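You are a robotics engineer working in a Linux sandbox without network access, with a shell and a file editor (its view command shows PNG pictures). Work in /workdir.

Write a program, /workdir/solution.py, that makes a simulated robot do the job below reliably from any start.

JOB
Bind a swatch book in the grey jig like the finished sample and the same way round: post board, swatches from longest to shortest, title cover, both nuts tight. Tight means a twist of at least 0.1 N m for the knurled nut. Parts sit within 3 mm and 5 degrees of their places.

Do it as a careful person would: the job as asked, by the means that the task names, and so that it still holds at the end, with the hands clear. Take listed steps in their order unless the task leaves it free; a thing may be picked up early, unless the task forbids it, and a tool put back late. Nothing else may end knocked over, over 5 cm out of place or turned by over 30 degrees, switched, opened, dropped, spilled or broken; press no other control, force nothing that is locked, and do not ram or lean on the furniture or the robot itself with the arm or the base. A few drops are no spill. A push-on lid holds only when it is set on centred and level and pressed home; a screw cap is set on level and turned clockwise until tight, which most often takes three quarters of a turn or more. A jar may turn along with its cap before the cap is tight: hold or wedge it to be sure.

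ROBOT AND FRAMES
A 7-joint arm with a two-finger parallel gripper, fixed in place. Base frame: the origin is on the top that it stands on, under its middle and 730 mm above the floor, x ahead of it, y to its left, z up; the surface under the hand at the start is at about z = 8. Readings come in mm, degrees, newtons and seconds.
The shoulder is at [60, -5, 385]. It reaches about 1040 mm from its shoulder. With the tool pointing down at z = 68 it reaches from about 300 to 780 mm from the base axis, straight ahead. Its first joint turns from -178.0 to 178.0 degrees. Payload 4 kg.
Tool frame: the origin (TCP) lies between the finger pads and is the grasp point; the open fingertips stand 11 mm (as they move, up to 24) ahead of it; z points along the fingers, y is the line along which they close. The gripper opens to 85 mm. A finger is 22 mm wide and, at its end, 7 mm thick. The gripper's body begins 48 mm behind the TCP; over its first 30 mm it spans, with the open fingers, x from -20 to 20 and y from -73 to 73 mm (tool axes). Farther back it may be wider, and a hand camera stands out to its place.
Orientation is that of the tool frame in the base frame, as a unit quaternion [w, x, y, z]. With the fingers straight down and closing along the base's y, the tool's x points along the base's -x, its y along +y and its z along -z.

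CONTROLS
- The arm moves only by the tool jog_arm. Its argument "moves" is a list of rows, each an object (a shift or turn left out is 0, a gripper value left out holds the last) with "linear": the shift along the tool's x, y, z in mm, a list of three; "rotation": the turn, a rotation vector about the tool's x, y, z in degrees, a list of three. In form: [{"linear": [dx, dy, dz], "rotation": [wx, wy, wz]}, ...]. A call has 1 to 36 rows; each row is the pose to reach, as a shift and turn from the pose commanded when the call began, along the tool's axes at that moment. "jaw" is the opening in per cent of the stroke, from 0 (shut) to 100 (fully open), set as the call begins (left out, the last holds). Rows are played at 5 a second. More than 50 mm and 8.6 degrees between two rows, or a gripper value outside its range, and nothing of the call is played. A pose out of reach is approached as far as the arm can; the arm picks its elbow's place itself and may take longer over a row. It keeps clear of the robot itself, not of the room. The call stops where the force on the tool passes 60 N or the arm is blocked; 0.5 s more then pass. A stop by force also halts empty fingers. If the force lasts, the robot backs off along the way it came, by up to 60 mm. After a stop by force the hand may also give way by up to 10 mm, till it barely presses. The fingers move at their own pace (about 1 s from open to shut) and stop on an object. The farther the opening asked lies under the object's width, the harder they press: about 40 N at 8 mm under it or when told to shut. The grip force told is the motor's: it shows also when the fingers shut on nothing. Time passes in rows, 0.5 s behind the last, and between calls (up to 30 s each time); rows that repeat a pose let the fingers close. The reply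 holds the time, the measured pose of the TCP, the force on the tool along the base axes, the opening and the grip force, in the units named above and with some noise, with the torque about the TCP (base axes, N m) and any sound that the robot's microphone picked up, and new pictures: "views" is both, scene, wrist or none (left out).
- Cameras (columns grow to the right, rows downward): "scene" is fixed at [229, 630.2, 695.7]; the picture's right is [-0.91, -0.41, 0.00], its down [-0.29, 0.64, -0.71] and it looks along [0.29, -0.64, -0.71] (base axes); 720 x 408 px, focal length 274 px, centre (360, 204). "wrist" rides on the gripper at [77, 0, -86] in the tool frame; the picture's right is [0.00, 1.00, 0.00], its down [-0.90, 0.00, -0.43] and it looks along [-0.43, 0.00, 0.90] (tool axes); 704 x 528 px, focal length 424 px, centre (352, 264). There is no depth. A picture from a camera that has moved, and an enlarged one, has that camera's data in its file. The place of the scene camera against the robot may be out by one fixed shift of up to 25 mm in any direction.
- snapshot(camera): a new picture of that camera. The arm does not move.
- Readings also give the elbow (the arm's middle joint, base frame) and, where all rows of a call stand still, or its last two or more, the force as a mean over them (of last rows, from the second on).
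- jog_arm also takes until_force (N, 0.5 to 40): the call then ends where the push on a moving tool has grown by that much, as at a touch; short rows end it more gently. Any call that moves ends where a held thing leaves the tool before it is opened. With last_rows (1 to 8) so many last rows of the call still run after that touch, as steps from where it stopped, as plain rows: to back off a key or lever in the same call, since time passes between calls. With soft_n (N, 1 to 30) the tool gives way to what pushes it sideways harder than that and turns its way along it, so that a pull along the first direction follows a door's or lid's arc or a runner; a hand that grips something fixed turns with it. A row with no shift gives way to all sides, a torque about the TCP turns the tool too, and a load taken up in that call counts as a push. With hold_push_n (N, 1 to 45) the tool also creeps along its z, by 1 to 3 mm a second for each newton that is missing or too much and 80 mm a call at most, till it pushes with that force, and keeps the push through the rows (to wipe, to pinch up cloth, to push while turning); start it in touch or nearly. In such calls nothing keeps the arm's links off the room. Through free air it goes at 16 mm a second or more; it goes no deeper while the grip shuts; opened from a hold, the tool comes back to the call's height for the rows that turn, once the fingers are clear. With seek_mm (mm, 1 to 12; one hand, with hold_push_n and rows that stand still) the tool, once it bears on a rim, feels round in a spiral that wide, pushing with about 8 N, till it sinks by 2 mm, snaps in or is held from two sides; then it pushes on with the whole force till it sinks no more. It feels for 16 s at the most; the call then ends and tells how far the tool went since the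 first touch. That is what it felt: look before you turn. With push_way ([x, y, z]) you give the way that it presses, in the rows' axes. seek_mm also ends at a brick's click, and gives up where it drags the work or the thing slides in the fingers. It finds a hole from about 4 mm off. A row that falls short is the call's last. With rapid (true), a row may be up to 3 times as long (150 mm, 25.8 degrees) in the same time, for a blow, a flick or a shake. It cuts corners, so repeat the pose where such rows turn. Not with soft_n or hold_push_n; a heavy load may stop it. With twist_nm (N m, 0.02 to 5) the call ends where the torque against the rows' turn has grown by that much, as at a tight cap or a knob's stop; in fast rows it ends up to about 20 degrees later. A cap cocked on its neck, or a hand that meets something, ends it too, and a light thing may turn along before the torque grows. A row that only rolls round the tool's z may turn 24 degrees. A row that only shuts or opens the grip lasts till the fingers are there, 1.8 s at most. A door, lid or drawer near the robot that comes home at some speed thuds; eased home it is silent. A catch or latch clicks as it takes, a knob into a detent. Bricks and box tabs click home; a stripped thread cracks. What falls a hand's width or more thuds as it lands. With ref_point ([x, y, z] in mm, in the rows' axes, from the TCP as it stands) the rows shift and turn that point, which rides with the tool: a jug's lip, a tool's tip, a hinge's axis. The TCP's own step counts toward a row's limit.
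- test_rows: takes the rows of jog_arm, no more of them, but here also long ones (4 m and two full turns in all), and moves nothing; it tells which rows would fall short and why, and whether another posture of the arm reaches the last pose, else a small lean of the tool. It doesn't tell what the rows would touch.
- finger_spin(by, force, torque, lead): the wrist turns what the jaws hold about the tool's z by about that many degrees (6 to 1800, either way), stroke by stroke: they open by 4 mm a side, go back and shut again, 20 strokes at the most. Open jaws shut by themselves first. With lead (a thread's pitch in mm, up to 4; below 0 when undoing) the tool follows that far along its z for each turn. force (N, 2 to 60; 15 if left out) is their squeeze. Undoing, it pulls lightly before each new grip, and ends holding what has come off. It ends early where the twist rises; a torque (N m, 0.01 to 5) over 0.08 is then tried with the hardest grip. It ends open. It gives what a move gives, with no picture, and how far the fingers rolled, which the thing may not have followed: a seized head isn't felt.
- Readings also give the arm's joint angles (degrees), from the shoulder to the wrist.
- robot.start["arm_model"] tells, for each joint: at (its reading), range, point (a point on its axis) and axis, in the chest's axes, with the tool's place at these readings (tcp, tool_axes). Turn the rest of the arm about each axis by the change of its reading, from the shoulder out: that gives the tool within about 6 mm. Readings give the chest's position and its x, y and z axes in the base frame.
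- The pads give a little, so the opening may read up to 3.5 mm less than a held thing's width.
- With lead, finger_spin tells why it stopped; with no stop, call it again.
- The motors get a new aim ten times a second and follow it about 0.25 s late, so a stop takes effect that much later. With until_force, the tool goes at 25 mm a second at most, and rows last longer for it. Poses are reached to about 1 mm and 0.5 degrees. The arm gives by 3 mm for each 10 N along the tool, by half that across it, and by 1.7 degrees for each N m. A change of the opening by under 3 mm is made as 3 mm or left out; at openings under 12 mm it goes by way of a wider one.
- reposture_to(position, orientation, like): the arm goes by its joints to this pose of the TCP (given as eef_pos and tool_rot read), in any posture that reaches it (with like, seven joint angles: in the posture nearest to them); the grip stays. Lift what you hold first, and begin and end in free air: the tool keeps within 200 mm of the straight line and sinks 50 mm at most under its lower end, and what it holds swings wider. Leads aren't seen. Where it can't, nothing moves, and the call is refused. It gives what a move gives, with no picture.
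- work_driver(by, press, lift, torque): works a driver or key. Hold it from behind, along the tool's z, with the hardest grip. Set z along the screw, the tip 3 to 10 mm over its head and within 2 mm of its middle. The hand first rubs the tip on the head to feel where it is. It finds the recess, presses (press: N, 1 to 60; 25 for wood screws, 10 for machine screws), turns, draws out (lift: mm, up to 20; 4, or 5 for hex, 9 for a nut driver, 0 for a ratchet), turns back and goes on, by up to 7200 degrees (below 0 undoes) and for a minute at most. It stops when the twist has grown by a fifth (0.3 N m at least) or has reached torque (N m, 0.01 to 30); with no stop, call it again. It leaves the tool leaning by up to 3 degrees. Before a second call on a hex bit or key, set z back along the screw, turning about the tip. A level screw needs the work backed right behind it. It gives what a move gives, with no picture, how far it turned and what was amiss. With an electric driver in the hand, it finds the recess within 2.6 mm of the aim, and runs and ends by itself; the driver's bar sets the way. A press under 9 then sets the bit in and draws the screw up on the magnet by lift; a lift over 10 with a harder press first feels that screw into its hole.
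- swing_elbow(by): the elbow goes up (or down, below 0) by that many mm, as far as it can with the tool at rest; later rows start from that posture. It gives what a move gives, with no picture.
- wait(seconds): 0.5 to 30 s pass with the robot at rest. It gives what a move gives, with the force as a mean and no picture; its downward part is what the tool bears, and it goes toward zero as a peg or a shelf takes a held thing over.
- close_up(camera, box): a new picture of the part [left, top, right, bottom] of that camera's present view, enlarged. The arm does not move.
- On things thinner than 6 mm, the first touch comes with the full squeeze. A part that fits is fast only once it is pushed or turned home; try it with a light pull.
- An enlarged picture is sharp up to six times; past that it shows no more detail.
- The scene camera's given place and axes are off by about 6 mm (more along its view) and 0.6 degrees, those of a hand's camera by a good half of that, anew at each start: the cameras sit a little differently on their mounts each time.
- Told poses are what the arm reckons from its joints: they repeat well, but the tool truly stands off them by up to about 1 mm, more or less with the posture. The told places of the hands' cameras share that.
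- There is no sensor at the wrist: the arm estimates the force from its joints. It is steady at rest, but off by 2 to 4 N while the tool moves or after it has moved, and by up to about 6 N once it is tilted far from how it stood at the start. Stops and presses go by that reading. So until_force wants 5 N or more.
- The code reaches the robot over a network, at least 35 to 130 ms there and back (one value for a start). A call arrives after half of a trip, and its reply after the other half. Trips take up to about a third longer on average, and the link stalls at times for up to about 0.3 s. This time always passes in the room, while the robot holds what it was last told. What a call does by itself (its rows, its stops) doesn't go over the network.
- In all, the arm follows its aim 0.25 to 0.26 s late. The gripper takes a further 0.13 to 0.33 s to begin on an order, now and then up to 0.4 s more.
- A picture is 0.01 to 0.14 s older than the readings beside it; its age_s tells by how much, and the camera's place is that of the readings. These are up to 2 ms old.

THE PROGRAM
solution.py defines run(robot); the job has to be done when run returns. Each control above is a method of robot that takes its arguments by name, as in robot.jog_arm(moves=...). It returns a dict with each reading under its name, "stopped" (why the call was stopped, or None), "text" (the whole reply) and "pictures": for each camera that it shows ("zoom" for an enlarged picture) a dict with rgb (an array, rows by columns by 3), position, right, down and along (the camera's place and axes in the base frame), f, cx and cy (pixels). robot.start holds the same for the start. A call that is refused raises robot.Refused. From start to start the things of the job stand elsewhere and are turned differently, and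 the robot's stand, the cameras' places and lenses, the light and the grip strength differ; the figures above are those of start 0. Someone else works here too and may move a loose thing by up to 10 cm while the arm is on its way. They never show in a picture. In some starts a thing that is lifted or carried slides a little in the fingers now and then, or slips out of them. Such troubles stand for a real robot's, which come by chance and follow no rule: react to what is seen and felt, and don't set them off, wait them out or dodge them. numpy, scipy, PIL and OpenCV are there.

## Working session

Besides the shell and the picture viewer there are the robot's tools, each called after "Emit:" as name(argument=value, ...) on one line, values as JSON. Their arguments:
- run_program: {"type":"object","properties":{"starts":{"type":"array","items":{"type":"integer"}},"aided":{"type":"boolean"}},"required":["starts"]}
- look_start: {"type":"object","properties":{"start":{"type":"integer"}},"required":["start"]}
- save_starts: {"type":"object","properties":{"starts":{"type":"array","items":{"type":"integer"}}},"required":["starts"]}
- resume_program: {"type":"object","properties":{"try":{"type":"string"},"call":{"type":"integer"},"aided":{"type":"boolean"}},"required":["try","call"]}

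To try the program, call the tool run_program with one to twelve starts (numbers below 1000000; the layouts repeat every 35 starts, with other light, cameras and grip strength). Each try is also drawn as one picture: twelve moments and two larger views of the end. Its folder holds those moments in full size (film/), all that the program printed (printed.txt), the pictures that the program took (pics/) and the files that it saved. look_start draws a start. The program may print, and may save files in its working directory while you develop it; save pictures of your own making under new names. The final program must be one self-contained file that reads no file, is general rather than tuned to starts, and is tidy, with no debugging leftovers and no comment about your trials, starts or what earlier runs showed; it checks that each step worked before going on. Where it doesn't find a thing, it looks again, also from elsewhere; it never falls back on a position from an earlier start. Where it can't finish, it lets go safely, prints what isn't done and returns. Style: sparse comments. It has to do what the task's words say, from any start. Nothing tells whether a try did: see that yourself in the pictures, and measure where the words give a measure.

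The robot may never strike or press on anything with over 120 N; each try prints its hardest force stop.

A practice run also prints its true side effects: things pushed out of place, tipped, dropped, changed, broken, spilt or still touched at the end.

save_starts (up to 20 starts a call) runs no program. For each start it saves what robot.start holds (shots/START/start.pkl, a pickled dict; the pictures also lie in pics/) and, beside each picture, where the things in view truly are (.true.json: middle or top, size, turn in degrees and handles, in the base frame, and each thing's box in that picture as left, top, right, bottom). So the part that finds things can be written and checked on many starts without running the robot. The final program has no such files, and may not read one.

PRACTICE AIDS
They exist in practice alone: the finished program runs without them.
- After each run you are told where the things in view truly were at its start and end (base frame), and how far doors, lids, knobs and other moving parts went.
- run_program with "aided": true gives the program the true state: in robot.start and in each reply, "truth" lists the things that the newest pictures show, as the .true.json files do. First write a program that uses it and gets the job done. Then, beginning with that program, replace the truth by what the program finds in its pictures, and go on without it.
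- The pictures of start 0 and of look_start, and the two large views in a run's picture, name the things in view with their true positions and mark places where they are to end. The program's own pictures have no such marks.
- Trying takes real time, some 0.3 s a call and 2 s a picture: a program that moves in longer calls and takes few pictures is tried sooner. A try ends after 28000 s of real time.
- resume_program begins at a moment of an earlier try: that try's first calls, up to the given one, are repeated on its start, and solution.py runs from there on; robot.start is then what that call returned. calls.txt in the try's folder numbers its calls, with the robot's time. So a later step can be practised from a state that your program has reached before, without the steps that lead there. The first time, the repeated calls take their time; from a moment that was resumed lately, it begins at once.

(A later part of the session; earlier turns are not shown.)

View /tmp/m.png

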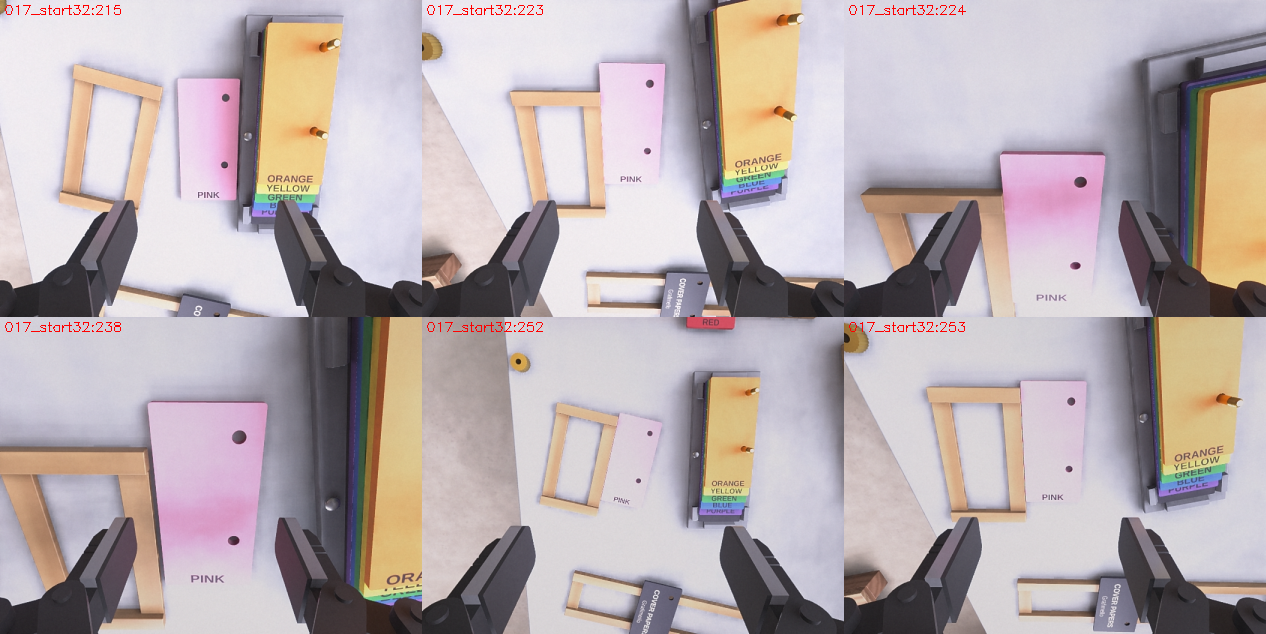

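```bash
cd /workdir && ls && wc -l src/* && cat src/a_head.py src/b_shapes.py src/c_view.py
```

```text
build.py
dev
mont.py
pics
runs
shots
show.py
solution.py
src
src_v1
src_v2
src_v3a
start0
stats.py
  187 src/a_head.py
  169 src/b_shapes.py
  245 src/c_view.py
  324 src/d_find.py
  154 src/e_arm.py
  220 src/f_bench.py
  620 src/g_job.py
 1919 total
"""Binds the swatch book: post board into the jig, swatches, title cover, two nuts.

Lengths are in mm and angles in degrees. A flat part's frame lies on its underside, midway
between its holes or posts, with x towards the bound end (the head). A nut's frame lies in its
middle, with z along its hole. A grip is the tool's pose in the frame of the thing held.
"""
from contextlib import suppress

import cv2
import numpy as np
from numpy.linalg import inv, norm
from scipy.spatial.transform import Rotation

WIDTH = 54.0
HEAD = 47.0
PINS = np.array([[31.0, -15.0], [-31.0, -15.0]])
HOLE_R = 3.2
POST_R = 3.0
POST_TOP = 46.0
NUT_R = 9.68
NUT_H = 11.0
REST_TOP = 8.0
JIG_TOP = 8.0
SAMPLE_BASE = 25.0

# Length and thickness, in the order of binding.
PLATES = {
    "post board": (174.0, 3.0),
    "purple swatch": (164.0, 4.5),
    "blue swatch": (154.0, 4.5),
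    "green swatch": (144.0, 4.5),
    "yellow swatch": (134.0, 4.5),
    "orange swatch": (124.0, 4.5),
    "pink swatch": (114.0, 4.5),
    "red swatch": (104.0, 4.5),
    "title cover": (94.0, 3.0),
}
BOARD, *SWATCHES, COVER = PLATES
LEVEL = dict(zip(PLATES, np.cumsum([0.0] + [t for _, t in PLATES.values()])))
BOOK_TOP = LEVEL[COVER] + PLATES[COVER][1]
# Hue, its spread, and the least saturation that is left in full sun.
COLOURS = {
    "purple swatch": (-88, 25, 0.2),
    "blue swatch": (-143, 22, 0.25),
    "green swatch": (134, 28, 0.2),
    "yellow swatch": (65, 22, 0.0),
    "orange swatch": (45, 22, 0.12),
    "pink swatch": (-35, 30, 0.0),
    "red swatch": (-3, 15, 0.35),
}
UP = np.array([0.0, 0.0, 1.0])


class Trouble(Exception):
    """A step did not work."""


# ---------------------------------------------------------------- geometry

def turn(axis, degrees):
    return Rotation.from_euler(axis, degrees, degrees=True).as_matrix()


def frame(position=(0, 0, 0), rotation=None):
    T = np.eye(4)
    T[:3, 3] = position
    if rotation is not None:
        T[:3, :3] = rotation
    return T


def flat(x, y, z, yaw):
    return frame((x, y, z), turn("z", yaw))


def apply(T, points):
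    return np.asarray(points, float) @ T[:3, :3].T + T[:3, 3]


def nudged(T, step):
    """T shifted and turned (radians) along its own axes."""
    return T @ frame(step[:3], Rotation.from_rotvec(step[3:]).as_matrix())


def offset(A, B):
    """The step that takes A to B."""
    D = inv(A) @ B
    return np.r_[D[:3, 3], Rotation.from_matrix(D[:3, :3]).as_rotvec()]


def apart(A, B):
    step = offset(A, B)
    return norm(step[:3]), np.degrees(norm(step[3:]))


def yaw_of(T):
    return np.degrees(np.arctan2(T[1, 0], T[0, 0]))


def tilt_of(T):
    return np.degrees(np.arccos(min(1.0, abs(T[2, 2]))))


def levelled(T, z):
    return flat(*T[:2, 3], z, yaw_of(T))


def wrap(degrees):
    return (degrees + 180.0) % 360.0 - 180.0


def unit(v):
    v = np.asarray(v, float)
    return v / (norm(v, axis=-1, keepdims=True) + 1e-12)


def grid(*axes):
    return np.stack(np.meshgrid(*axes, indexing="ij"), -1).reshape(-1, len(axes)).astype(float)


def ring(radius, count):
    a = np.arange(count) * 2 * np.pi / count
    return radius * np.c_[np.cos(a), np.sin(a), np.zeros(count)]


def cheapest(options, surcharge):
    """The best of the (cost, thing) options, once the slow, never negative surcharge is added."""
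    best = (np.inf, None)
    for cost, thing in sorted(options, key=lambda option: option[0]):
        if cost >= best[0]:
            break
        cost += surcharge(thing)
        best = (cost, thing) if cost < best[0] else best
    return best


def tip_ahead(opening):
    """How far the fingertips stand ahead of the TCP."""
    return np.sqrt(57.0 ** 2 - (opening / 2 - 6) ** 2) - 33.0


def finger_boxes(opening):
    """Boxes in the tool frame that enclose the finger on the +y side."""
    y, z = opening / 2, tip_ahead(opening)
    return [((-11, y, z - 38), (11, y + 7.5, z)),
            ((-11, y + 5, z - 38), (11, y + 16, z - 12)),
            ((-18, y + 2, z - 62), (18, y + 25, z - 38)),
            ((-19, y - 3, z - 85), (19, y + 30, z - 55)),
            ((-14, y + 20, z - 95), (14, y + 45, z - 48)),
            ((-14, y + 20, z - 100), (14, 85, z - 62))]


def hand_points(opening):
    """Points on the lower side of the fingers, the gripper's body and the camera."""
    boxes = [(low, high, 4.0) for low, high in finger_boxes(opening)[:2]]
    boxes += [(low, high, 8.0) for low, high in finger_boxes(opening)[2:4]]
    boxes += [((-20, 0, -78), (20, opening / 2 + 30, -48), 8.0), ((-62, 0, -130), (45, 45, -80), 14.0),
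              ((60, 0, -125), (105, 20, -82), 14.0)]
    points = np.vstack([grid(*[np.linspace(a, b, int((b - a) / step) + 2) for a, b in zip(low[:2], high[:2])],
                             np.linspace(high[2] - 3 * step, high[2], 3)) for low, high, step in boxes])
    return np.vstack([points, points * (1, -1, 1)])


def clearance(points, solids):
    """The least distance from the points to the boxes, each given as (frame, low, high)."""
    least = 1e3
    for T, low, high in solids:
        local = apply(inv(T), points)
        gap = np.maximum(np.asarray(low) - local, local - high)
        least = min(least, (norm(np.maximum(gap, 0), axis=1) + np.minimum(gap.max(1), 0)).min())
    return least


def hidden(eye, points, solids):
    """Which points lie behind one of the boxes."""
    out = np.zeros(len(points), bool)
    for T, low, high in solids:
        back = inv(T)
        start = apply(back, points)
        way = apply(back, eye) - start
        way[abs(way) < 1e-9] = 1e-9
        a, b = (np.asarray(low) - start) / way, (np.asarray(high) - start) / way
        enter, leave = np.minimum(a, b).max(1), np.maximum(a, b).min(1)
        out |= (leave > enter) & (leave > 0) & (enter < 1)
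    return out


# ---------------------------------------------------------------- shapes

class Shape:
    """A rigid thing's edges: sample points, each with its tangent and its two faces.

    A face is given as its normal times its extent away from the edge.
    """

    def __init__(self):
        self.rows = np.zeros((0, 12))
        self.tags = np.zeros(0, "U8")
        self.rods = []
        self.boxes = []

    def add(self, tag, *columns):
        rows = np.hstack(np.broadcast_arrays(*[np.asarray(c, float) for c in columns]))
        self.rows = np.vstack([self.rows, rows])
        self.tags = np.r_[self.tags, [tag] * len(rows)]

    def line(self, tag, a, b, face, other, step=3.0, inset=2.5):
        a, b = np.array(a, float), np.array(b, float)
        length = norm(b - a)
        t = np.linspace(inset, length - inset, max(2, int(length / step))) / length
        self.add(tag, a + t[:, None] * (b - a), unit(b - a), face, other)

    def circle(self, tag, centre, radius, count, face, other):
        """Faces are given as (outward, upward) parts."""
        out = ring(1.0, count)
        self.add(tag, np.asarray(centre) + radius * out, np.cross(UP, out),
                 face[0] * out + face[1] * UP, other[0] * out + other[1] * UP)

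    def slab(self, x0, x1, half, z0, z1, tag=None):
        sides = [("head", (x1, -half), (x1, half), (1, 0, 0), 2.0),
                 ("tail", (x0, -half), (x0, half), (-1, 0, 0), 2.0),
                 ("left", (x0, half), (x1, half), (0, 1, 0), 3.0),
                 ("right", (x0, -half), (x1, -half), (0, -1, 0), 3.0)]
        for name, a, b, out, step in sides:
            for z, face in ((z1, 40 * UP), (z0, -40 * UP)):
                self.line(tag or name, (*a, z), (*b, z), face, (z1 - z0) * np.array(out), step)
        self.boxes.append(((x0 + 0.3, 0.3 - half, z0 + 0.3), (x1 - 0.3, half - 0.3, z1 - 0.3)))

    def posts(self, foot):
        for x, y in PINS:
            self.rods.append(((x, y), POST_R, foot + 2, POST_TOP - 2.5))
            self.circle("post", (x, y, POST_TOP - 1.8), POST_R, 24, (0.43, 0.25), (0.5, 0))
            self.circle("post", (x, y, POST_TOP), 2.0, 16, (0, 4), (0.43, 0.25))

    def solids(self, T):
        return [(T, low, high) for low, high in self.boxes]

    def rod_solids(self, T, margin=1.0):
        return [(T, (x - r - margin, y - r - margin, z0 - 2), (x + r + margin, y + r + margin, z1 + 3))
                for (x, y), r, z0, z1 in self.rods]

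    def seen_from(self, eye, focal):
        """Points, tangents, weights and tags of the edges that show from eye."""
        points, tangents = self.rows[:, :3], self.rows[:, 3:6]
        ray = eye - points
        scale = focal / (ray ** 2).sum(1)
        widths = np.c_[(ray * self.rows[:, 6:9]).sum(1), (ray * self.rows[:, 9:]).sum(1)] * scale[:, None]
        narrow, wide = widths.min(1), widths.max(1)
        # An edge is blurred by the next one where the face between them is a few pixels wide.
        weight = np.where(narrow <= 0, np.where(wide > 2.5, 1.0, 0.4) * (wide > 0), 0.5 * (narrow > 3.0))
        tags = self.tags
        behind = hidden(eye, points, self.rod_solids(np.eye(4)))
        weight[behind & (tags != "post") & (tags != "rim") & (tags != "hole")] = 0
        for centre, radius, z0, z1 in self.rods:
            way = eye[:2] - centre
            if norm(way) < 2 * radius:
                continue
            count = int(min(14, (z1 - z0) * norm(way) * focal / norm(eye - (*centre, z1)) ** 2 / 2))
            for side in (1, -1):
                angle = np.arctan2(way[1], way[0]) + side * np.arccos(radius / norm(way))
                foot = np.asarray(centre) + radius * np.array([np.cos(angle), np.sin(angle)])
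                points = np.vstack([points, np.c_[np.tile(foot, (count, 1)), np.linspace(z0, z1, count)]])
                tangents = np.vstack([tangents, np.tile(UP, (count, 1))])
                weight = np.r_[weight, np.ones(count)]
                tags = np.r_[tags, np.full(count, "post")]
        keep = weight > 0
        keep[keep] = ~hidden(eye, points[keep], self.solids(np.eye(4)))
        return points[keep], tangents[keep], weight[keep], tags[keep]


def plate_shape(name):
    length, thickness = PLATES[name]
    shape = Shape()
    shape.slab(HEAD - length, HEAD, WIDTH / 2, 0, thickness)
    if name == BOARD:
        shape.posts(thickness)
    else:
        for x, y in PINS:
            shape.circle("hole", (x, y, thickness), HOLE_R, 16, (0, 10), (0, -1))
    return shape


def book_shape(top):
    """The book as far as it is stacked, up to and including the plate named."""
    shape = Shape()
    for name, (length, thickness) in PLATES.items():
        shape.slab(HEAD - length, HEAD, WIDTH / 2, LEVEL[name], LEVEL[name] + thickness,
                   None if name == top else "below")
        if name == top:
            shape.posts(LEVEL[name] + thickness)
            return shape


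def nut_shape():
    shape = Shape()
    for side in (1, -1):
        shape.circle("rim", (0, 0, side * NUT_H / 2), NUT_R, 48, (0, 6 * side), (NUT_H, 0))
        shape.circle("hole", (0, 0, side * NUT_H / 2), HOLE_R, 32, (0, 6 * side), (0, 0))
    shape.rods.append(((0, 0), NUT_R + 0.2, 1 - NUT_H / 2, NUT_H / 2 - 1))
    return shape


def posts_shape(top):
    shape = Shape()
    shape.posts(LEVEL[top] + PLATES[top][1])
    return shape


def jig_shape():
    """The jig's frame lies on the table under its middle."""
    shape = Shape()
    shape.slab(-98, 98, 39.3, 0, JIG_TOP, "plate")
    stops = [(flat(0, 0, 0, yaw), 87.2, 20.0) for yaw in (0, 180)]
    stops += [(flat(x, 0, 0, yaw), 27.3, 9.0) for x in (-75.8, 75.8) for yaw in (90, -90)]
    for T, inner, half in stops:
        section = np.array([(inner, JIG_TOP), (inner, 10.6), (inner + 3.2, 14.8),
                            (inner + 8.4, 14.8), (inner + 8.4, JIG_TOP)])
        sides = np.diff(section, axis=0)
        faces = np.c_[-sides[:, 1], np.zeros(4), sides[:, 0]]
        stop = Shape()
        for k in (1, 2, 3):
            x, z = section[k]
            stop.line("stop", (x, -half, z), (x, half, z), faces[k - 1], faces[k], 2.0, 1.0)
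        for y in (-half, half):
            for k in (1, 2):
                a, b = section[k], section[k + 1]
                stop.line("stop", (a[0], y, a[1]), (b[0], y, b[1]), 18 * unit(faces[k]),
                          (0, 6 * np.sign(y), 0), 1.5, 1.0)
        shape.add("stop", apply(T, stop.rows[:, :3]),
                  *[stop.rows[:, k:k + 3] @ T[:3, :3].T for k in (3, 6, 9)])
        corners = apply(T, [(inner + 3.5, 0.3 - half, JIG_TOP), (inner + 8.1, half - 0.3, 14.5)])
        shape.boxes.append((corners.min(0), corners.max(0)))
    return shape


SHAPES = {name: plate_shape(name) for name in PLATES}
BOOKS = {name: book_shape(name) for name in PLATES}
POSTS = {name: posts_shape(name) for name in PLATES}
NUT = nut_shape()
JIG = jig_shape()
BOARD_IN_JIG = frame((PLATES[BOARD][0] / 2 - HEAD, 0, JIG_TOP))
TABLE = (np.eye(4), (-2e3, -2e3, -100), (2e3, 2e3, 0))


def nut_solid(T):
    return T, (-10, -10, -NUT_H / 2), (10, 10, NUT_H / 2)


def sample_solids(T):
    """The sample's frame is that of its post board."""
    return [(T, (-143, -45, -SAMPLE_BASE), (63, 45, 1)),
            (T, (-130, -30, 0), (50, 30, 22)),
            (T, (-92, -30, 0), (50, 30, BOOK_TOP + 1)),
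            (T, (-44, -28, 0), (44, -2, BOOK_TOP + NUT_H + 2))]


# ---------------------------------------------------------------- pictures and edge fitting

def camera_frame(picture):
    u, _, vt = np.linalg.svd(np.column_stack([picture[k] for k in ("right", "down", "along")]))
    return frame(picture["position"], u @ vt)


class Camera:
    """Where the hand's camera sits: as told in the tool frame, and the correction to that."""

    def __init__(self, told):
        self.told = told
        self.correction = np.eye(4)
        self.calibrated = False


class View:
    def __init__(self, picture, opening, camera):
        self.camera = camera
        self.opening = opening
        self.told = camera_frame(picture)
        self.focal = float(picture["f"])
        self.centre = np.array([picture["cx"], picture["cy"]]) - 0.5
        self.rgb = np.asarray(picture["rgb"], np.float32)[..., :3]
        r, g, b = np.moveaxis(self.rgb, 2, 0)
        self.signal = np.dstack([(r + g + b) / 3, r - g, (r + g) / 2 - b])
        smooth = cv2.blur(self.signal, (1, 3))
        self.noise = max(0.8, float(np.median(norm(np.diff(smooth[::3], axis=1), axis=2))))
        self.mask_fingers()
        self.colours = self.measure_colours()

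    @property
    def pose(self):
        return self.told @ self.camera.correction

    @property
    def tool(self):
        return self.told @ inv(self.camera.told)

    @property
    def eye(self):
        return self.pose[:3, 3]

    def project(self, points):
        local = apply(inv(self.pose), points)
        depth = np.maximum(local[..., 2:], 1e-3)
        return local[..., :2] / depth * self.focal + self.centre

    def silhouette(self, solids, margin=0.0):
        covered = np.zeros(self.rgb.shape[:2], np.uint8)
        for T, low, high in solids:
            corners = apply(T, grid(*zip(np.array(low) - margin, np.array(high) + margin)))
            if apply(inv(self.pose), corners)[:, 2].min() > 1:
                hull = cv2.convexHull(np.clip(self.project(corners), -3e4, 3e4).astype(np.int32))
                cv2.fillConvexPoly(covered, hull, 1)
        return covered

    def clear_of(self, solids):
        return ((self.room > 1) & (self.silhouette(solids) == 0)).astype(np.float32)

    def mask_fingers(self):
        fingers = [(self.tool @ flat(0, 0, 0, yaw), *box) for box in finger_boxes(self.opening) for yaw in (0, 180)]
        blocked = self.silhouette(fingers, 1.0 if self.camera.calibrated else 5.0)
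        blocked[:2] = blocked[-2:] = blocked[:, :2] = blocked[:, -2:] = 1
        self.room = cv2.distanceTransform(1 - blocked, cv2.DIST_L2, 3)

    def sample(self, image, pixels, smooth=cv2.INTER_LINEAR):
        pixels = np.clip(pixels, -100, 5000).astype(np.float32)
        shape = pixels.shape[:-1]
        if pixels.size == 0:
            return np.zeros(shape + image.shape[2:], np.float32)
        if pixels.ndim != 3:
            pixels = pixels.reshape(1, -1, 2)
        return cv2.remap(image, pixels, None, smooth).reshape(shape + image.shape[2:])

    def shows(self, points, solids=(), margin=1.0):
        return (self.sample(self.room, self.project(points)) > margin) & ~hidden(self.eye, points, solids)

    def measure_colours(self):
        """Hue, saturation and brightness, measured against the table's grey."""
        pixels = self.rgb[::4, ::4][self.room[::4, ::4] > 0]
        high, mean = pixels.max(1), pixels.mean(1) + 1
        grey = (high - pixels.min(1) < 0.25 * mean) & (high < 250)
        white, level = np.ones(3), 200.0
        if grey.sum() > 50:
            grey &= mean >= np.median(mean[grey])
            white, level = np.median(pixels[grey] / mean[grey, None], 0), np.median(mean[grey])
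        # Burnt-out pixels have to stay white.
        c = np.minimum(cv2.GaussianBlur(self.rgb, (0, 0), 0.7) / white, 255 / white.max()).astype(np.float32)
        high = c.max(2) + 1e-3
        hue = np.degrees(np.arctan2(0.866 * (c[..., 1] - c[..., 2]), c[..., 0] - c[..., 1:].mean(2)))
        return hue, (high - c.min(2)) / high, high / np.float32(level)


def ramp(x, low, high):
    return np.clip((x - low) / (high - low), 0, 1).astype(np.float32)


def likeness(colours, name):
    """How well each pixel's colour suits the thing named, from 0 to 1."""
    hue, saturation, value = colours
    if name in (BOARD, COVER):
        return ramp(value, 0.95, 0.7) * ramp(saturation, 0.45, 0.3)
    if name == "jig":
        return ramp(saturation, 0.2, 0.1) * ramp(value, 0.35, 0.5)
    if name in ("brass", "wood"):
        least = 0.3 if name == "brass" else 0.15
        return ramp(abs(wrap(hue - 42)), 30, 18) * ramp(saturation, least, least + 0.12)
    centre, spread, least = COLOURS[name]
    match = ramp(abs(wrap(hue - centre)), spread + 12, spread - 5)
    if least:
        return match * ramp(saturation, 0.6 * least, 1.2 * least)
    if name == "pink swatch":
        match *= ramp(saturation, 0.5, 0.35)
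    pale = ramp(saturation, 0.12, 0.06)
    return np.maximum(match * (1 - pale), 0.8 * pale * ramp(value, 0.8, 0.95))


class Edges:
    """The picture's edges near where a shape at T would have its own."""

    def __init__(self, view, shape, T, reach, solids=()):
        local, tangents, weight, tags = shape.seen_from(apply(inv(T), view.eye), view.focal)
        points = apply(T, local)
        keep = view.shows(points, solids, 2.5)
        local, points, self.weight, self.tags = local[keep], points[keep], weight[keep], tags[keep]
        self.view, self.local = view, local
        self.pixels = view.project(points)
        along = unit(view.project(points + 0.1 * tangents[keep] @ T[:3, :3].T) - self.pixels)
        self.normals = along[:, ::-1] * (-1, 1)
        steps = np.arange(-reach - 1.5, reach + 1.51, 0.5)
        line = self.pixels[:, None] + steps[:, None] * self.normals[:, None]
        profile = sum(view.sample(view.signal, line + k * along[:, None], cv2.INTER_CUBIC)
                      for k in (-1, 0, 1)) / 3
        slope = norm(profile[:, 2:] - profile[:, :-2], axis=2)
        a, b, c = slope[:, :-2], slope[:, 1:-1], slope[:, 2:]
        peak = (b >= a) & (b > c) & (view.sample(view.room, line[:, 2:-2]) > 1.5)
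        shift = steps[2:-2] + 0.25 * np.clip((a - c) / np.minimum(a - 2 * b + c, -1e-6), -1, 1)
        strength = peak * b ** 2 / (b ** 2 + (3.5 * view.noise) ** 2)
        strength *= (b / (b.max(1, initial=0, keepdims=True) + 1e-6)) ** 0.5
        best = np.argsort(-strength, axis=1)[:, :4]
        self.shift = np.take_along_axis(shift, best, 1)
        self.strength = np.take_along_axis(strength, best, 1)

    def misses(self, T):
        moved = self.view.project(apply(T, self.local)) - self.pixels
        return self.shift - (moved * self.normals).sum(1)[:, None]

    def equations(self, T, spread):
        """Weights, wanted pixel shifts, and their slopes for steps of the thing and of the camera."""
        misses = self.misses(T)
        pull = self.strength * np.exp(-0.5 * (misses / spread) ** 2)
        total = pull.sum(1)
        wanted = (pull * misses).sum(1) / (total + 1e-9)
        relative = inv(self.view.pose) @ T
        seen = apply(relative, self.local)
        depth = seen[:, 2:]
        slope = np.c_[self.normals, -(self.normals * seen[:, :2]).sum(1, keepdims=True) / depth]
        slope *= self.view.focal / depth
        own = slope @ relative[:3, :3]
        weight = self.weight * total / (total + 0.15) / (0.5 + spread ** 2)
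        return (weight, wanted, np.c_[own, np.cross(self.local, own)],
                -np.c_[slope, np.cross(seen, slope)])

    def support(self, T, within):
        return (self.strength * (abs(self.misses(T)) < within)).max(1, initial=0)


def firmness(shift, angle):
    """Prior weights from the standard deviations of shifts (mm) and turns (degrees)."""
    return 1 / np.r_[np.broadcast_to(shift, 3), np.radians(np.broadcast_to(angle, 3))] ** 2


def spreads(first):
    return np.geomspace(first, 0.6, max(2, int(np.ceil(np.log(first / 0.6) / np.log(1.6))) + 1))


class Fit:
    """The pose at which a shape's edges best agree with the views, starting from guess."""

    def __init__(self, shape, guess, views, prior, error=3.0, solids=(), anchor=None):
        anchor = guess if anchor is None else anchor
        T = guess
        scales = [v.focal / max(norm(v.eye - T[:3, 3]), 50) for v in views]
        for spread in spreads(max(0.8, error * max(scales))):
            own = [max(0.6, spread * s / max(scales)) for s in scales]
            edges = [Edges(v, shape, T, 2 * s + 0.5, solids) for v, s in zip(views, own)]
            for _ in range(4):
                matrix, vector = np.diag(prior), prior * offset(T, anchor)
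                for e, s in zip(edges, own):
                    weight, wanted, slopes, _ = e.equations(T, s)
                    matrix += slopes.T @ (slopes * weight[:, None])
                    vector += slopes.T @ (weight * wanted)
                T = nudged(T, np.linalg.solve(matrix, vector))
        self.pose = T
        self.hits = np.concatenate([e.support(T, max(0.9, 0.3 * s)) for e, s in zip(edges, scales)])
        self.tags = np.concatenate([e.tags for e in edges])
        self.weight = np.concatenate([e.weight for e in edges])

    def count(self, *tags):
        return int(np.isin(self.tags, tags).sum()) if tags else len(self.tags)

    def score(self, *tags):
        """The share of the edges named (or of all) that the pictures bear out."""
        weight = self.weight * (np.isin(self.tags, tags) if tags else 1)
        return float((weight * self.hits).sum() / (weight.sum() + 2))


def calibrate(camera, sightings, solids):
    """Adjusts the camera's correction so that the sightings (name, view, pose) of resting plates agree.

    Returns the share of their edges that then fit.
    """
    views = list(dict.fromkeys(view for _, view, _ in sightings))
    poses = {name: flat(*T[:2, 3], REST_TOP, yaw_of(T)) for name, _, T in sightings}
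    names, anchors, told = list(poses), dict(poses), [v.told for v in views]
    prior = np.concatenate([firmness((4, 4, 5), 0.5)] + [firmness((30, 30, 0.25), (0.3, 0.15, 20))] * len(names)
                           + [firmness(0.15, 0.03)] * len(views))
    edges = [Edges(view, SHAPES[name], T, 1.5, solids) for name, view, T in sightings]
    for spread in [*spreads(25.0), 0.6]:
        if spread < 1:
            edges = [Edges(view, SHAPES[name], poses[name], 2 * spread + 0.5, solids) for name, view, _ in sightings]
        for _ in range(3):
            back = [offset(camera.correction, np.eye(4))] + [offset(poses[n], anchors[n]) for n in names]
            back += [offset(v.told, T) for v, T in zip(views, told)]
            matrix, vector = np.diag(prior), prior * np.concatenate(back)
            for (name, view, _), e in zip(sightings, edges):
                weight, wanted, own, eye = e.equations(poses[name], spread)
                slopes = np.c_[eye, own, eye]
                blocks = (0, 1 + names.index(name), 1 + len(names) + views.index(view))
                index = np.concatenate([np.arange(6 * k, 6 * k + 6) for k in blocks])
                matrix[np.ix_(index, index)] += slopes.T @ (slopes * weight[:, None])
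                vector[index] += slopes.T @ (weight * wanted)
            steps = np.linalg.solve(matrix, vector).reshape(-1, 6)
            camera.correction = nudged(camera.correction, steps[0])
            for name, step in zip(names, steps[1:]):
                poses[name] = nudged(poses[name], step)
            for view, step in zip(views, steps[1 + len(names):]):
                view.told = nudged(view.told, step)
    agreement = np.concatenate([e.support(poses[s[0]], 0.9) for s, e in zip(sightings, edges)]).mean()
    for view, T in zip(views, told):
        view.told = T
    return float(agreement)
```

```bash
cd /workdir && cat src/d_find.py
```

```text
# ---------------------------------------------------------------- finding things

FAIR = 0.45
GOOD = 0.7


class Plan:
    """A view laid out flat in square cells at the level z, to try a pattern at every place."""

    def __init__(self, view, centre, radius, z, cell, border, solids=()):
        self.view, self.cell, self.z = view, cell, z
        self.border = int(border / cell) + 2
        coarse = grid(*[c + np.linspace(-radius, radius, 41) for c in centre[:2]], [z])
        coarse = coarse[view.shows(coarse) & (norm(coarse - view.eye, axis=1) < 3 * (view.eye[2] - z))]
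        coarse = coarse if len(coarse) else np.array([centre])
        margin = self.border * cell + radius / 20
        axes = [np.arange(low - margin, high + margin + cell, cell)
                for low, high in zip(coarse.min(0)[:2], coarse.max(0)[:2])]
        self.places = grid(*axes, [0]).reshape(len(axes[0]), len(axes[1]), 3)
        self.blur = max(0.3, 0.35 * cell * view.focal / norm(view.eye - (*centre[:2], z)) - 0.2)
        self.shown = self.lay(view.clear_of(solids), z) > 0.99

    def lay(self, image, z):
        return self.view.sample(cv2.GaussianBlur(image, (0, 0), self.blur), self.view.project(self.places + z * UP))

    def layer(self, image, z=None, unseen=0.45):
        return np.where(self.shown, self.lay(image, self.z if z is None else z), np.float32(unseen))

    def edge_layers(self):
        """Evidence of an edge for each of twelve directions of its normal."""
        signal = self.lay(self.view.signal, self.z)
        dx, dy = (cv2.Sobel(signal, cv2.CV_32F, *order, scale=0.25) for order in ((0, 1), (1, 0)))
        xx, yy, xy = (dx * dx).sum(2), (dy * dy).sum(2), (dx * dy).sum(2)
        power = xx + yy + 1e-3
        strength = power / (power + max(9.0, 3 * self.view.noise) ** 2)
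        strength *= (power / cv2.dilate(power, np.ones((3, 3)))) ** 0.15
        sound = cv2.erode(self.shown.astype(np.uint8), np.ones((3, 3))) > 0
        layers = []
        for angle in np.radians(np.arange(12) * 15.0):
            c, s = float(np.cos(angle)), float(np.sin(angle))
            share = (c * c * xx + s * s * yy + 2 * c * s * xy) / power
            layers.append(np.where(sound, strength * share ** 6, np.float32(0.4)))
        return layers

    def at(self, layer, point=(0, 0)):
        i, j = (self.border + int(round(p / self.cell)) for p in point[:2])
        rows, columns = np.array(layer.shape[:2]) - 2 * self.border
        return layer[i:i + rows, j:j + columns]

    def mean(self, layer, points):
        return sum(self.at(layer, p) for p in points) / np.float32(len(points))

    def best(self, score_at, yaws, count, least, spacing=12.0):
        """The best places as (x, y, yaw, score)."""
        top = chosen = None
        for yaw in yaws:
            score = score_at(yaw)
            if top is None:
                top, chosen = score, np.full(score.shape, float(yaw))
            else:
                chosen[score > top] = yaw
                top = np.maximum(top, score)
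        places, found = self.at(self.places)[..., :2], []
        while len(found) < count and top.max() > least:
            index = np.unravel_index(top.argmax(), top.shape)
            found.append((*places[index], chosen[index], float(top[index])))
            top[norm(places - places[index], axis=2) < spacing] = 0
        return found


def outlines(view, name, size, centre, radius, z, solids, slack=0):
    """Places where the view shows a rectangle of that size in the named thing's colour."""
    half = np.array(size) / 2
    plan = Plan(view, centre, radius, z, 2.0, norm(half), solids)
    edges = [cv2.dilate(layer, np.ones((1 + 2 * slack,) * 2)) for layer in plan.edge_layers()]
    colour = plan.layer(cv2.blur(likeness(view.colours, name), (3, 3)))
    sides = [(grid([s * half[0]], np.linspace(-0.85, 0.85, 7) * half[1], [0]), 0) for s in (1, -1)]
    sides += [(grid(np.linspace(-0.92, 0.92, 11) * half[0], [s * half[1]], [0]), 90) for s in (1, -1)]
    inside = grid(np.linspace(-0.85, 0.85, 6) * half[0], np.linspace(-0.75, 0.75, 3) * half[1], [0])

    def score_at(yaw):
        R = turn("z", yaw).T
        score = plan.mean(colour, inside @ R) ** 2
        for points, normal in sides:
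            score *= 0.1 + plan.mean(edges[int(round((yaw + normal) / 15)) % 12], points @ R)
        return score

    return plan.best(score_at, np.arange(0, 180, 3), 4, 0.012)


def share(views, name, points, solids=()):
    """How well the colour at these points suits the thing named."""
    values = [v.sample(likeness(v.colours, name), v.project(points))[v.shows(points, solids)] for v in views]
    return float(np.concatenate(values).sum() / (sum(map(len, values)) + 1))


# How far a fitted pose may stray, as firmness of its shifts and turns.
LYING = firmness((20, 20, 1.5), (0.5, 0.3, 10))
ASKEW = firmness((20, 20, 6.0), (8, 5, 10))
GRIPPED = firmness((3, 0.3, 0.8), (0.2, 1.0, 0.3))
SLID = firmness((20, 2, 6), (4, 15, 4))


class PlateFit(Fit):
    def __init__(self, name, guess, views, prior, error, solids=()):
        super().__init__(SHAPES[name], guess, views, prior, error, solids)
        length, thickness = PLATES[name]
        self.quality = 0.0
        if min(self.count("left", "right"), self.count("head", "tail"), self.count("hole", "post")) >= 10:
            sides = [self.score(tag) if self.count(tag) > 8 else 0.45 for tag in ("head", "tail", "left", "right")]
            face = grid(np.linspace(HEAD - length + 5, HEAD - 5, 12), [-24, -21, -9, 24], [thickness])
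            colour = share(views, name, apply(self.pose, face), solids)
            self.quality = np.prod(np.array(sides) + 0.05) ** 0.25 * np.sqrt((self.score("hole", "post") + 0.05) * colour)
        if self.quality > 0.3: note("plate", name, show(self.pose), round(self.quality, 2), [round(self.score(t), 2) for t in ("head", "tail", "left", "right", "hole", "post")], round(colour, 2))  #D


def refit_plate(name, guess, view, firm, loose, solids=()):
    """Fits a plate near guess, and lets it stray farther only where that fits clearly better."""
    best = PlateFit(name, guess, [view], firm, 1.5, solids)
    for error in (2.0, 5.0, 9.0):
        if best.quality < 0.8:
            fit = PlateFit(name, guess, [view], loose, error, solids)
            best = fit if fit.quality > max(best.quality + 0.06, 0.55) else best
    return best


def find_plate(name, views, centre, radius, solids, askew=False, z=REST_TOP, roll=0.0):
    """The best fit of a plate, sought in the first view and fitted to all, or None."""
    length, thickness = PLATES[name]
    middle = frame((length / 2 - HEAD, 0, 0))
    about = inv(middle) @ flat(0, 0, 0, 180) @ middle
    rivals = [other for other in SWATCHES if abs(PLATES[other][0] - length) == 10]
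    prior = ASKEW if askew else LYING
    best = None
    size = (length, WIDTH * np.cos(np.radians(roll)))
    found = outlines(views[0], name, size, centre, radius, z + thickness, solids, 2 * askew)
    for guess in [frame((x, y, z), turn("z", yaw) @ turn("x", a)) for x, y, yaw, _ in found for a in {roll, -roll}]:
        T = Fit(SHAPES[name], guess @ middle, views, prior, 5.0 if askew else 2.5, solids).pose
        for guess in (T, T @ about):
            fit = PlateFit(name, guess, views, prior, 2.0, solids)
            if fit.quality > (best.quality if best else FAIR) and all(
                    PlateFit(other, fit.pose, views, prior, 2.0, solids).quality < fit.quality for other in rivals):
                best = fit
        if best and best.quality > GOOD:
            break
    return best


class JigFit(Fit):
    def __init__(self, guess, views, solids, error):
        super().__init__(JIG, levelled(guess, 0), views, firmness((20, 20, 0.7), (0.15, 0.1, 10)), error, solids)
        self.quality = np.sqrt(self.score("plate") * self.score("stop")) * (self.count("stop") > 30)


def refit_jig(guess, views, solids):
    """The jig's edges lie close together, so a fit may settle a few mm off: it is begun from several places."""
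    shifts = [(x, 0, 0) for x in (0, -3, 3, -6, 6, -9, 9)] + [(0, y, 0) for y in (-4, 4, -8, 8)]
    return max((JigFit(guess @ frame(shift), views, solids, 1.5) for shift in shifts), key=lambda fit: fit.quality)


def find_jig(views, centre, radius, solids):
    best, pose = 0.55, None
    for x, y, yaw, _ in outlines(views[0], "jig", (196, 79), centre, radius, JIG_TOP, solids):
        if best < GOOD:
            fit = refit_jig(JigFit(flat(x, y, 0, yaw), views, solids, 3.0).pose, views, solids)
            note("jig", show(fit.pose), round(_, 3), round(fit.score("plate"), 2), round(fit.score("stop"), 2))  #D
            if fit.quality > best and fit.count("stop") > 100:
                best, pose = fit.quality, fit.pose
    return pose


def find_sample(views, centre, radius):
    """Finds the sample by the row of coloured swatch ends behind its cover."""
    view = views[0]
    plan = Plan(view, centre, radius, SAMPLE_BASE + 20, 2.5, 125)
    stripes = []
    for name in (*SWATCHES, COVER):
        length, thickness = PLATES[name]
        along = [-40, -15, 15, 40] if name == COVER else [HEAD - length + 3, HEAD - length + 7]
        layer = plan.layer(likeness(view.colours, name), SAMPLE_BASE + LEVEL[name] + thickness, 0.3)
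        stripes.append((layer, grid(along, [-21, 0, 21], [0])))

    def score_at(yaw):
        R = turn("z", yaw).T
        return np.prod([0.15 + plan.mean(layer, points @ R) for layer, points in stripes], 0) ** (1 / len(stripes))

    for x, y, yaw, _ in plan.best(score_at, np.arange(0, 360, 6), 1, 0.55):
        fit = Fit(BOOKS[COVER], flat(x, y, SAMPLE_BASE, yaw), views, firmness((8, 8, 1), (0.2, 0.2, 6)), 4.0)
        note("sample", show(fit.pose), round(_, 2), round(fit.score(), 2))  #D
        return fit.pose
    return None


def find_ledge(views, centre, beyond):
    """Boxes for the longest raised straight edge that lies outside the points given, as of a sill."""
    rays, eyes = [], []
    for view in views:
        lines = cv2.createLineSegmentDetector().detect(np.clip(view.signal[..., 0], 0, 255).astype(np.uint8))[0]
        for ends in [] if lines is None else lines.reshape(-1, 2, 2):
            ray = np.c_[(ends - view.centre) / view.focal, (1, 1)] @ view.pose[:3, :3].T
            if norm(ends[0] - ends[1]) > 60 and ray[:, 2].max() < -0.3 and view.sample(view.room, ends.mean(0)) > 2:
                rays.append(ray / ray[:, 2:])
                eyes.append(view.eye)
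    rays, eyes = np.reshape(rays, (-1, 2, 3)), np.reshape(eyes, (-1, 1, 3))
    best, solids = 600.0, []
    for z in np.arange(12.0, 120.0, 2.0):
        ends = (eyes + rays * (z - eyes[..., 2:]) - centre)[..., :2]
        lengths = norm(ends[:, 1] - ends[:, 0], axis=1)
        for a, b in ends[lengths > 150]:
            normal = unit(b - a)[::-1] * (1, -1)
            normal *= np.sign(normal @ a)
            weights = lengths * np.clip(1 - (abs((ends - a) @ normal).max(1) / 3) ** 2, 0, 1)
            if (weights.sum() > best and normal @ a < 450 and np.ptp(eyes[weights > 0], axis=0).max() > 50
                    and ((beyond - centre)[:, :2] @ normal).max() < normal @ a):
                T = flat(*(centre[:2] + a), 0, np.degrees(np.arctan2(normal[1], normal[0])))
                best = weights.sum()
                solids = [(T, (-1, -2e3, z - 2), (500, 2e3, z + 40)), (T, (90, -2e3, 0), (500, 2e3, 900))]
    return solids


UPRIGHT = firmness((6, 6, 0.6), 0.1)
ON_SIDE = firmness((0.6, 6, 6), (12, 0.1, 0.1))
LEANING = firmness(6, (15, 15, 0.1))


def knurling(view, T):
    """How clearly the side of a nut at T shows ridges along its axis, from 0 to 1."""
    eye = apply(inv(T), view.eye)
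    arc = ring(NUT_R, 90)
    arc = arc[(int(np.degrees(np.arctan2(eye[1], eye[0])) / 4) + np.arange(-13, 14)) % 90]
    light = view.sample(view.signal[..., 0], view.project(apply(T, arc[:, None] + grid([0], [0], range(-3, 4)))))
    across, along = (abs(np.diff(light, axis=k)).mean() for k in (0, 1))
    return float(ramp(across / (along + 1), 0.7, 1.8))


def facing(view, T):
    """How squarely the upper face of a nut at T looks at the camera, from -1 to 1."""
    return unit(apply(inv(T), view.eye))[2]


def plain(view, T):
    """Whether the upper face of a nut at T would be of one colour, as lettering is not."""
    face = np.vstack([ring(radius, 24) for radius in (5.3, 6.6, 7.9)]) + NUT_H / 2 * UP
    colours = view.sample(view.signal, view.project(apply(T, face)))
    usual = np.median(colours, 0)
    return np.percentile(norm(colours - usual, axis=1), 75) < 0.19 * (usual[0] + 20)


class NutFit(Fit):
    def __init__(self, guess, views, prior, error, solids=()):
        super().__init__(NUT, guess, views, prior, error, solids)
        square, signs = facing(views[0], self.pose), [0.0]
        if abs(square) > 0.25 and self.count("hole") >= 10:
            face = apply(self.pose, ring(6.5, 16) + np.sign(square) * NUT_H / 2 * UP)
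            signs.append(np.sqrt(self.score("hole")) * (0.85 + 0.15 * share(views, "brass", face, solids)))
        if abs(square) < 0.55 and self.count("post") >= 10:
            brass = ramp(share(views, "brass", apply(self.pose, ring(7.0, 24)), solids), 0.0, 0.5)
            signs.append(np.sqrt(self.score("post")) * brass * (0.4 + 0.6 * knurling(views[0], self.pose)))
        self.quality = np.sqrt(self.score("rim")) * max(signs) * (self.count("rim") >= 16)
        if self.quality > 0.4: note("nut", show(self.pose), round(self.quality, 2), round(self.score("rim"), 2), np.round(signs, 2))  #D


def refit_nut(guess, view, firm, loose, solids=()):
    best = NutFit(guess, [view], firm, 1.5, solids)
    for error in (1.5, 3.0, 5.0):
        if best.quality < 0.85:
            fit = NutFit(guess, [view], loose, error, solids)
            best = fit if fit.quality > max(best.quality + 0.06, FAIR) and apart(guess, fit.pose)[0] < 15 else best
    return best


def refit_loose_nut(guess, view, solids=()):
    if tilt_of(guess) < 70:
        return refit_nut(guess, view, UPRIGHT, LEANING, solids)
    # A fit may lock onto a ridge, and the nut may have rolled.
    fits = [NutFit(guess @ frame((0, y, 0)), [view], ON_SIDE, 1.5, solids) for y in (0, -2, 2, -4, 4, -7, 7)]
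    return max(fits, key=lambda fit: fit.quality)


def find_nuts(view, centre, radius, solids, level=0.0, leaning=False):
    """Fits of the nuts that lie face up at that level."""
    plan = Plan(view, centre, radius, level + NUT_H, 1.0, 16, solids)
    edges = [cv2.dilate(layer, np.ones((1 + 2 * leaning,) * 2)) for layer in plan.edge_layers()]
    light = plan.layer(view.colours[2], unseen=0.0)
    brass = plan.layer(cv2.dilate(likeness(view.colours, "brass"), np.ones((3, 3))), unseen=0.0)

    def round_edge(size):
        return sum(plan.at(edges[k % 12], p) for k, p in enumerate(ring(size, 24))) / 24

    def score_at(_):
        face = plan.mean(light, ring(6.5, 12))
        darker = ramp((face - plan.mean(light, ring(1.2, 4))) / (face + 0.02), 0.0, 0.3)
        tint = np.maximum(plan.mean(brass, ring(6.5, 12)), 0.7 * ramp(face, 0.85, 1.0))
        return round_edge(NUT_R) * round_edge(HOLE_R + 0.3) ** 0.5 * darker ** 0.5 * tint

    found = []
    for x, y, _, _ in plan.best(score_at, [0], 6, 0.2):
        leans = [turn("z", yaw) @ turn("y", 25) for yaw in range(0, 360, 60)] if leaning else [np.eye(3)]
        fits = [NutFit(frame((x, y, level + NUT_H), R) @ frame(-NUT_H / 2 * UP), [view],
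                       LEANING if leaning else UPRIGHT, 1.5, solids) for R in leans]
        found.append(max(fits, key=lambda fit: fit.quality))
    return [fit for fit in found if (fit.quality > 0.65 and plain(view, fit.pose) if leaning else fit.quality > 0.55)]


def find_tipped_nuts(view, centre, radius, solids, level=0.0):
    """Fits of the nuts that lie on their side at that level."""
    plan = Plan(view, centre, radius, level + NUT_R, 1.5, 20, solids)
    brass = likeness(view.colours, "brass")
    light = view.signal[..., 0]
    ridged = ramp(cv2.blur(abs(light - cv2.GaussianBlur(light, (0, 0), 1.5)), (5, 5)), 2.0, 7.0)
    brass, ridged = plan.layer(brass, unseen=0.0), plan.layer(ridged, unseen=0.0)
    inside = np.vstack([ring(2.0, 4), ring(5.0, 10)])

    def score_at(_):
        return plan.mean(brass, inside) * plan.mean(ridged, inside) * (1 - 0.8 * plan.mean(brass, ring(17, 16)))

    found = []
    for x, y, _, _ in plan.best(score_at, [0], 5, 0.2, 16.0):
        fits = [NutFit(frame((x, y, level + NUT_R), turn("z", yaw) @ turn("y", 90)), [view], ON_SIDE, 2.5, solids)
                for yaw in range(0, 180, 15)]
        found.append(refit_loose_nut(max(fits, key=lambda fit: fit.quality).pose, view, solids))
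    return [fit for fit in found if fit.quality > GOOD]
```

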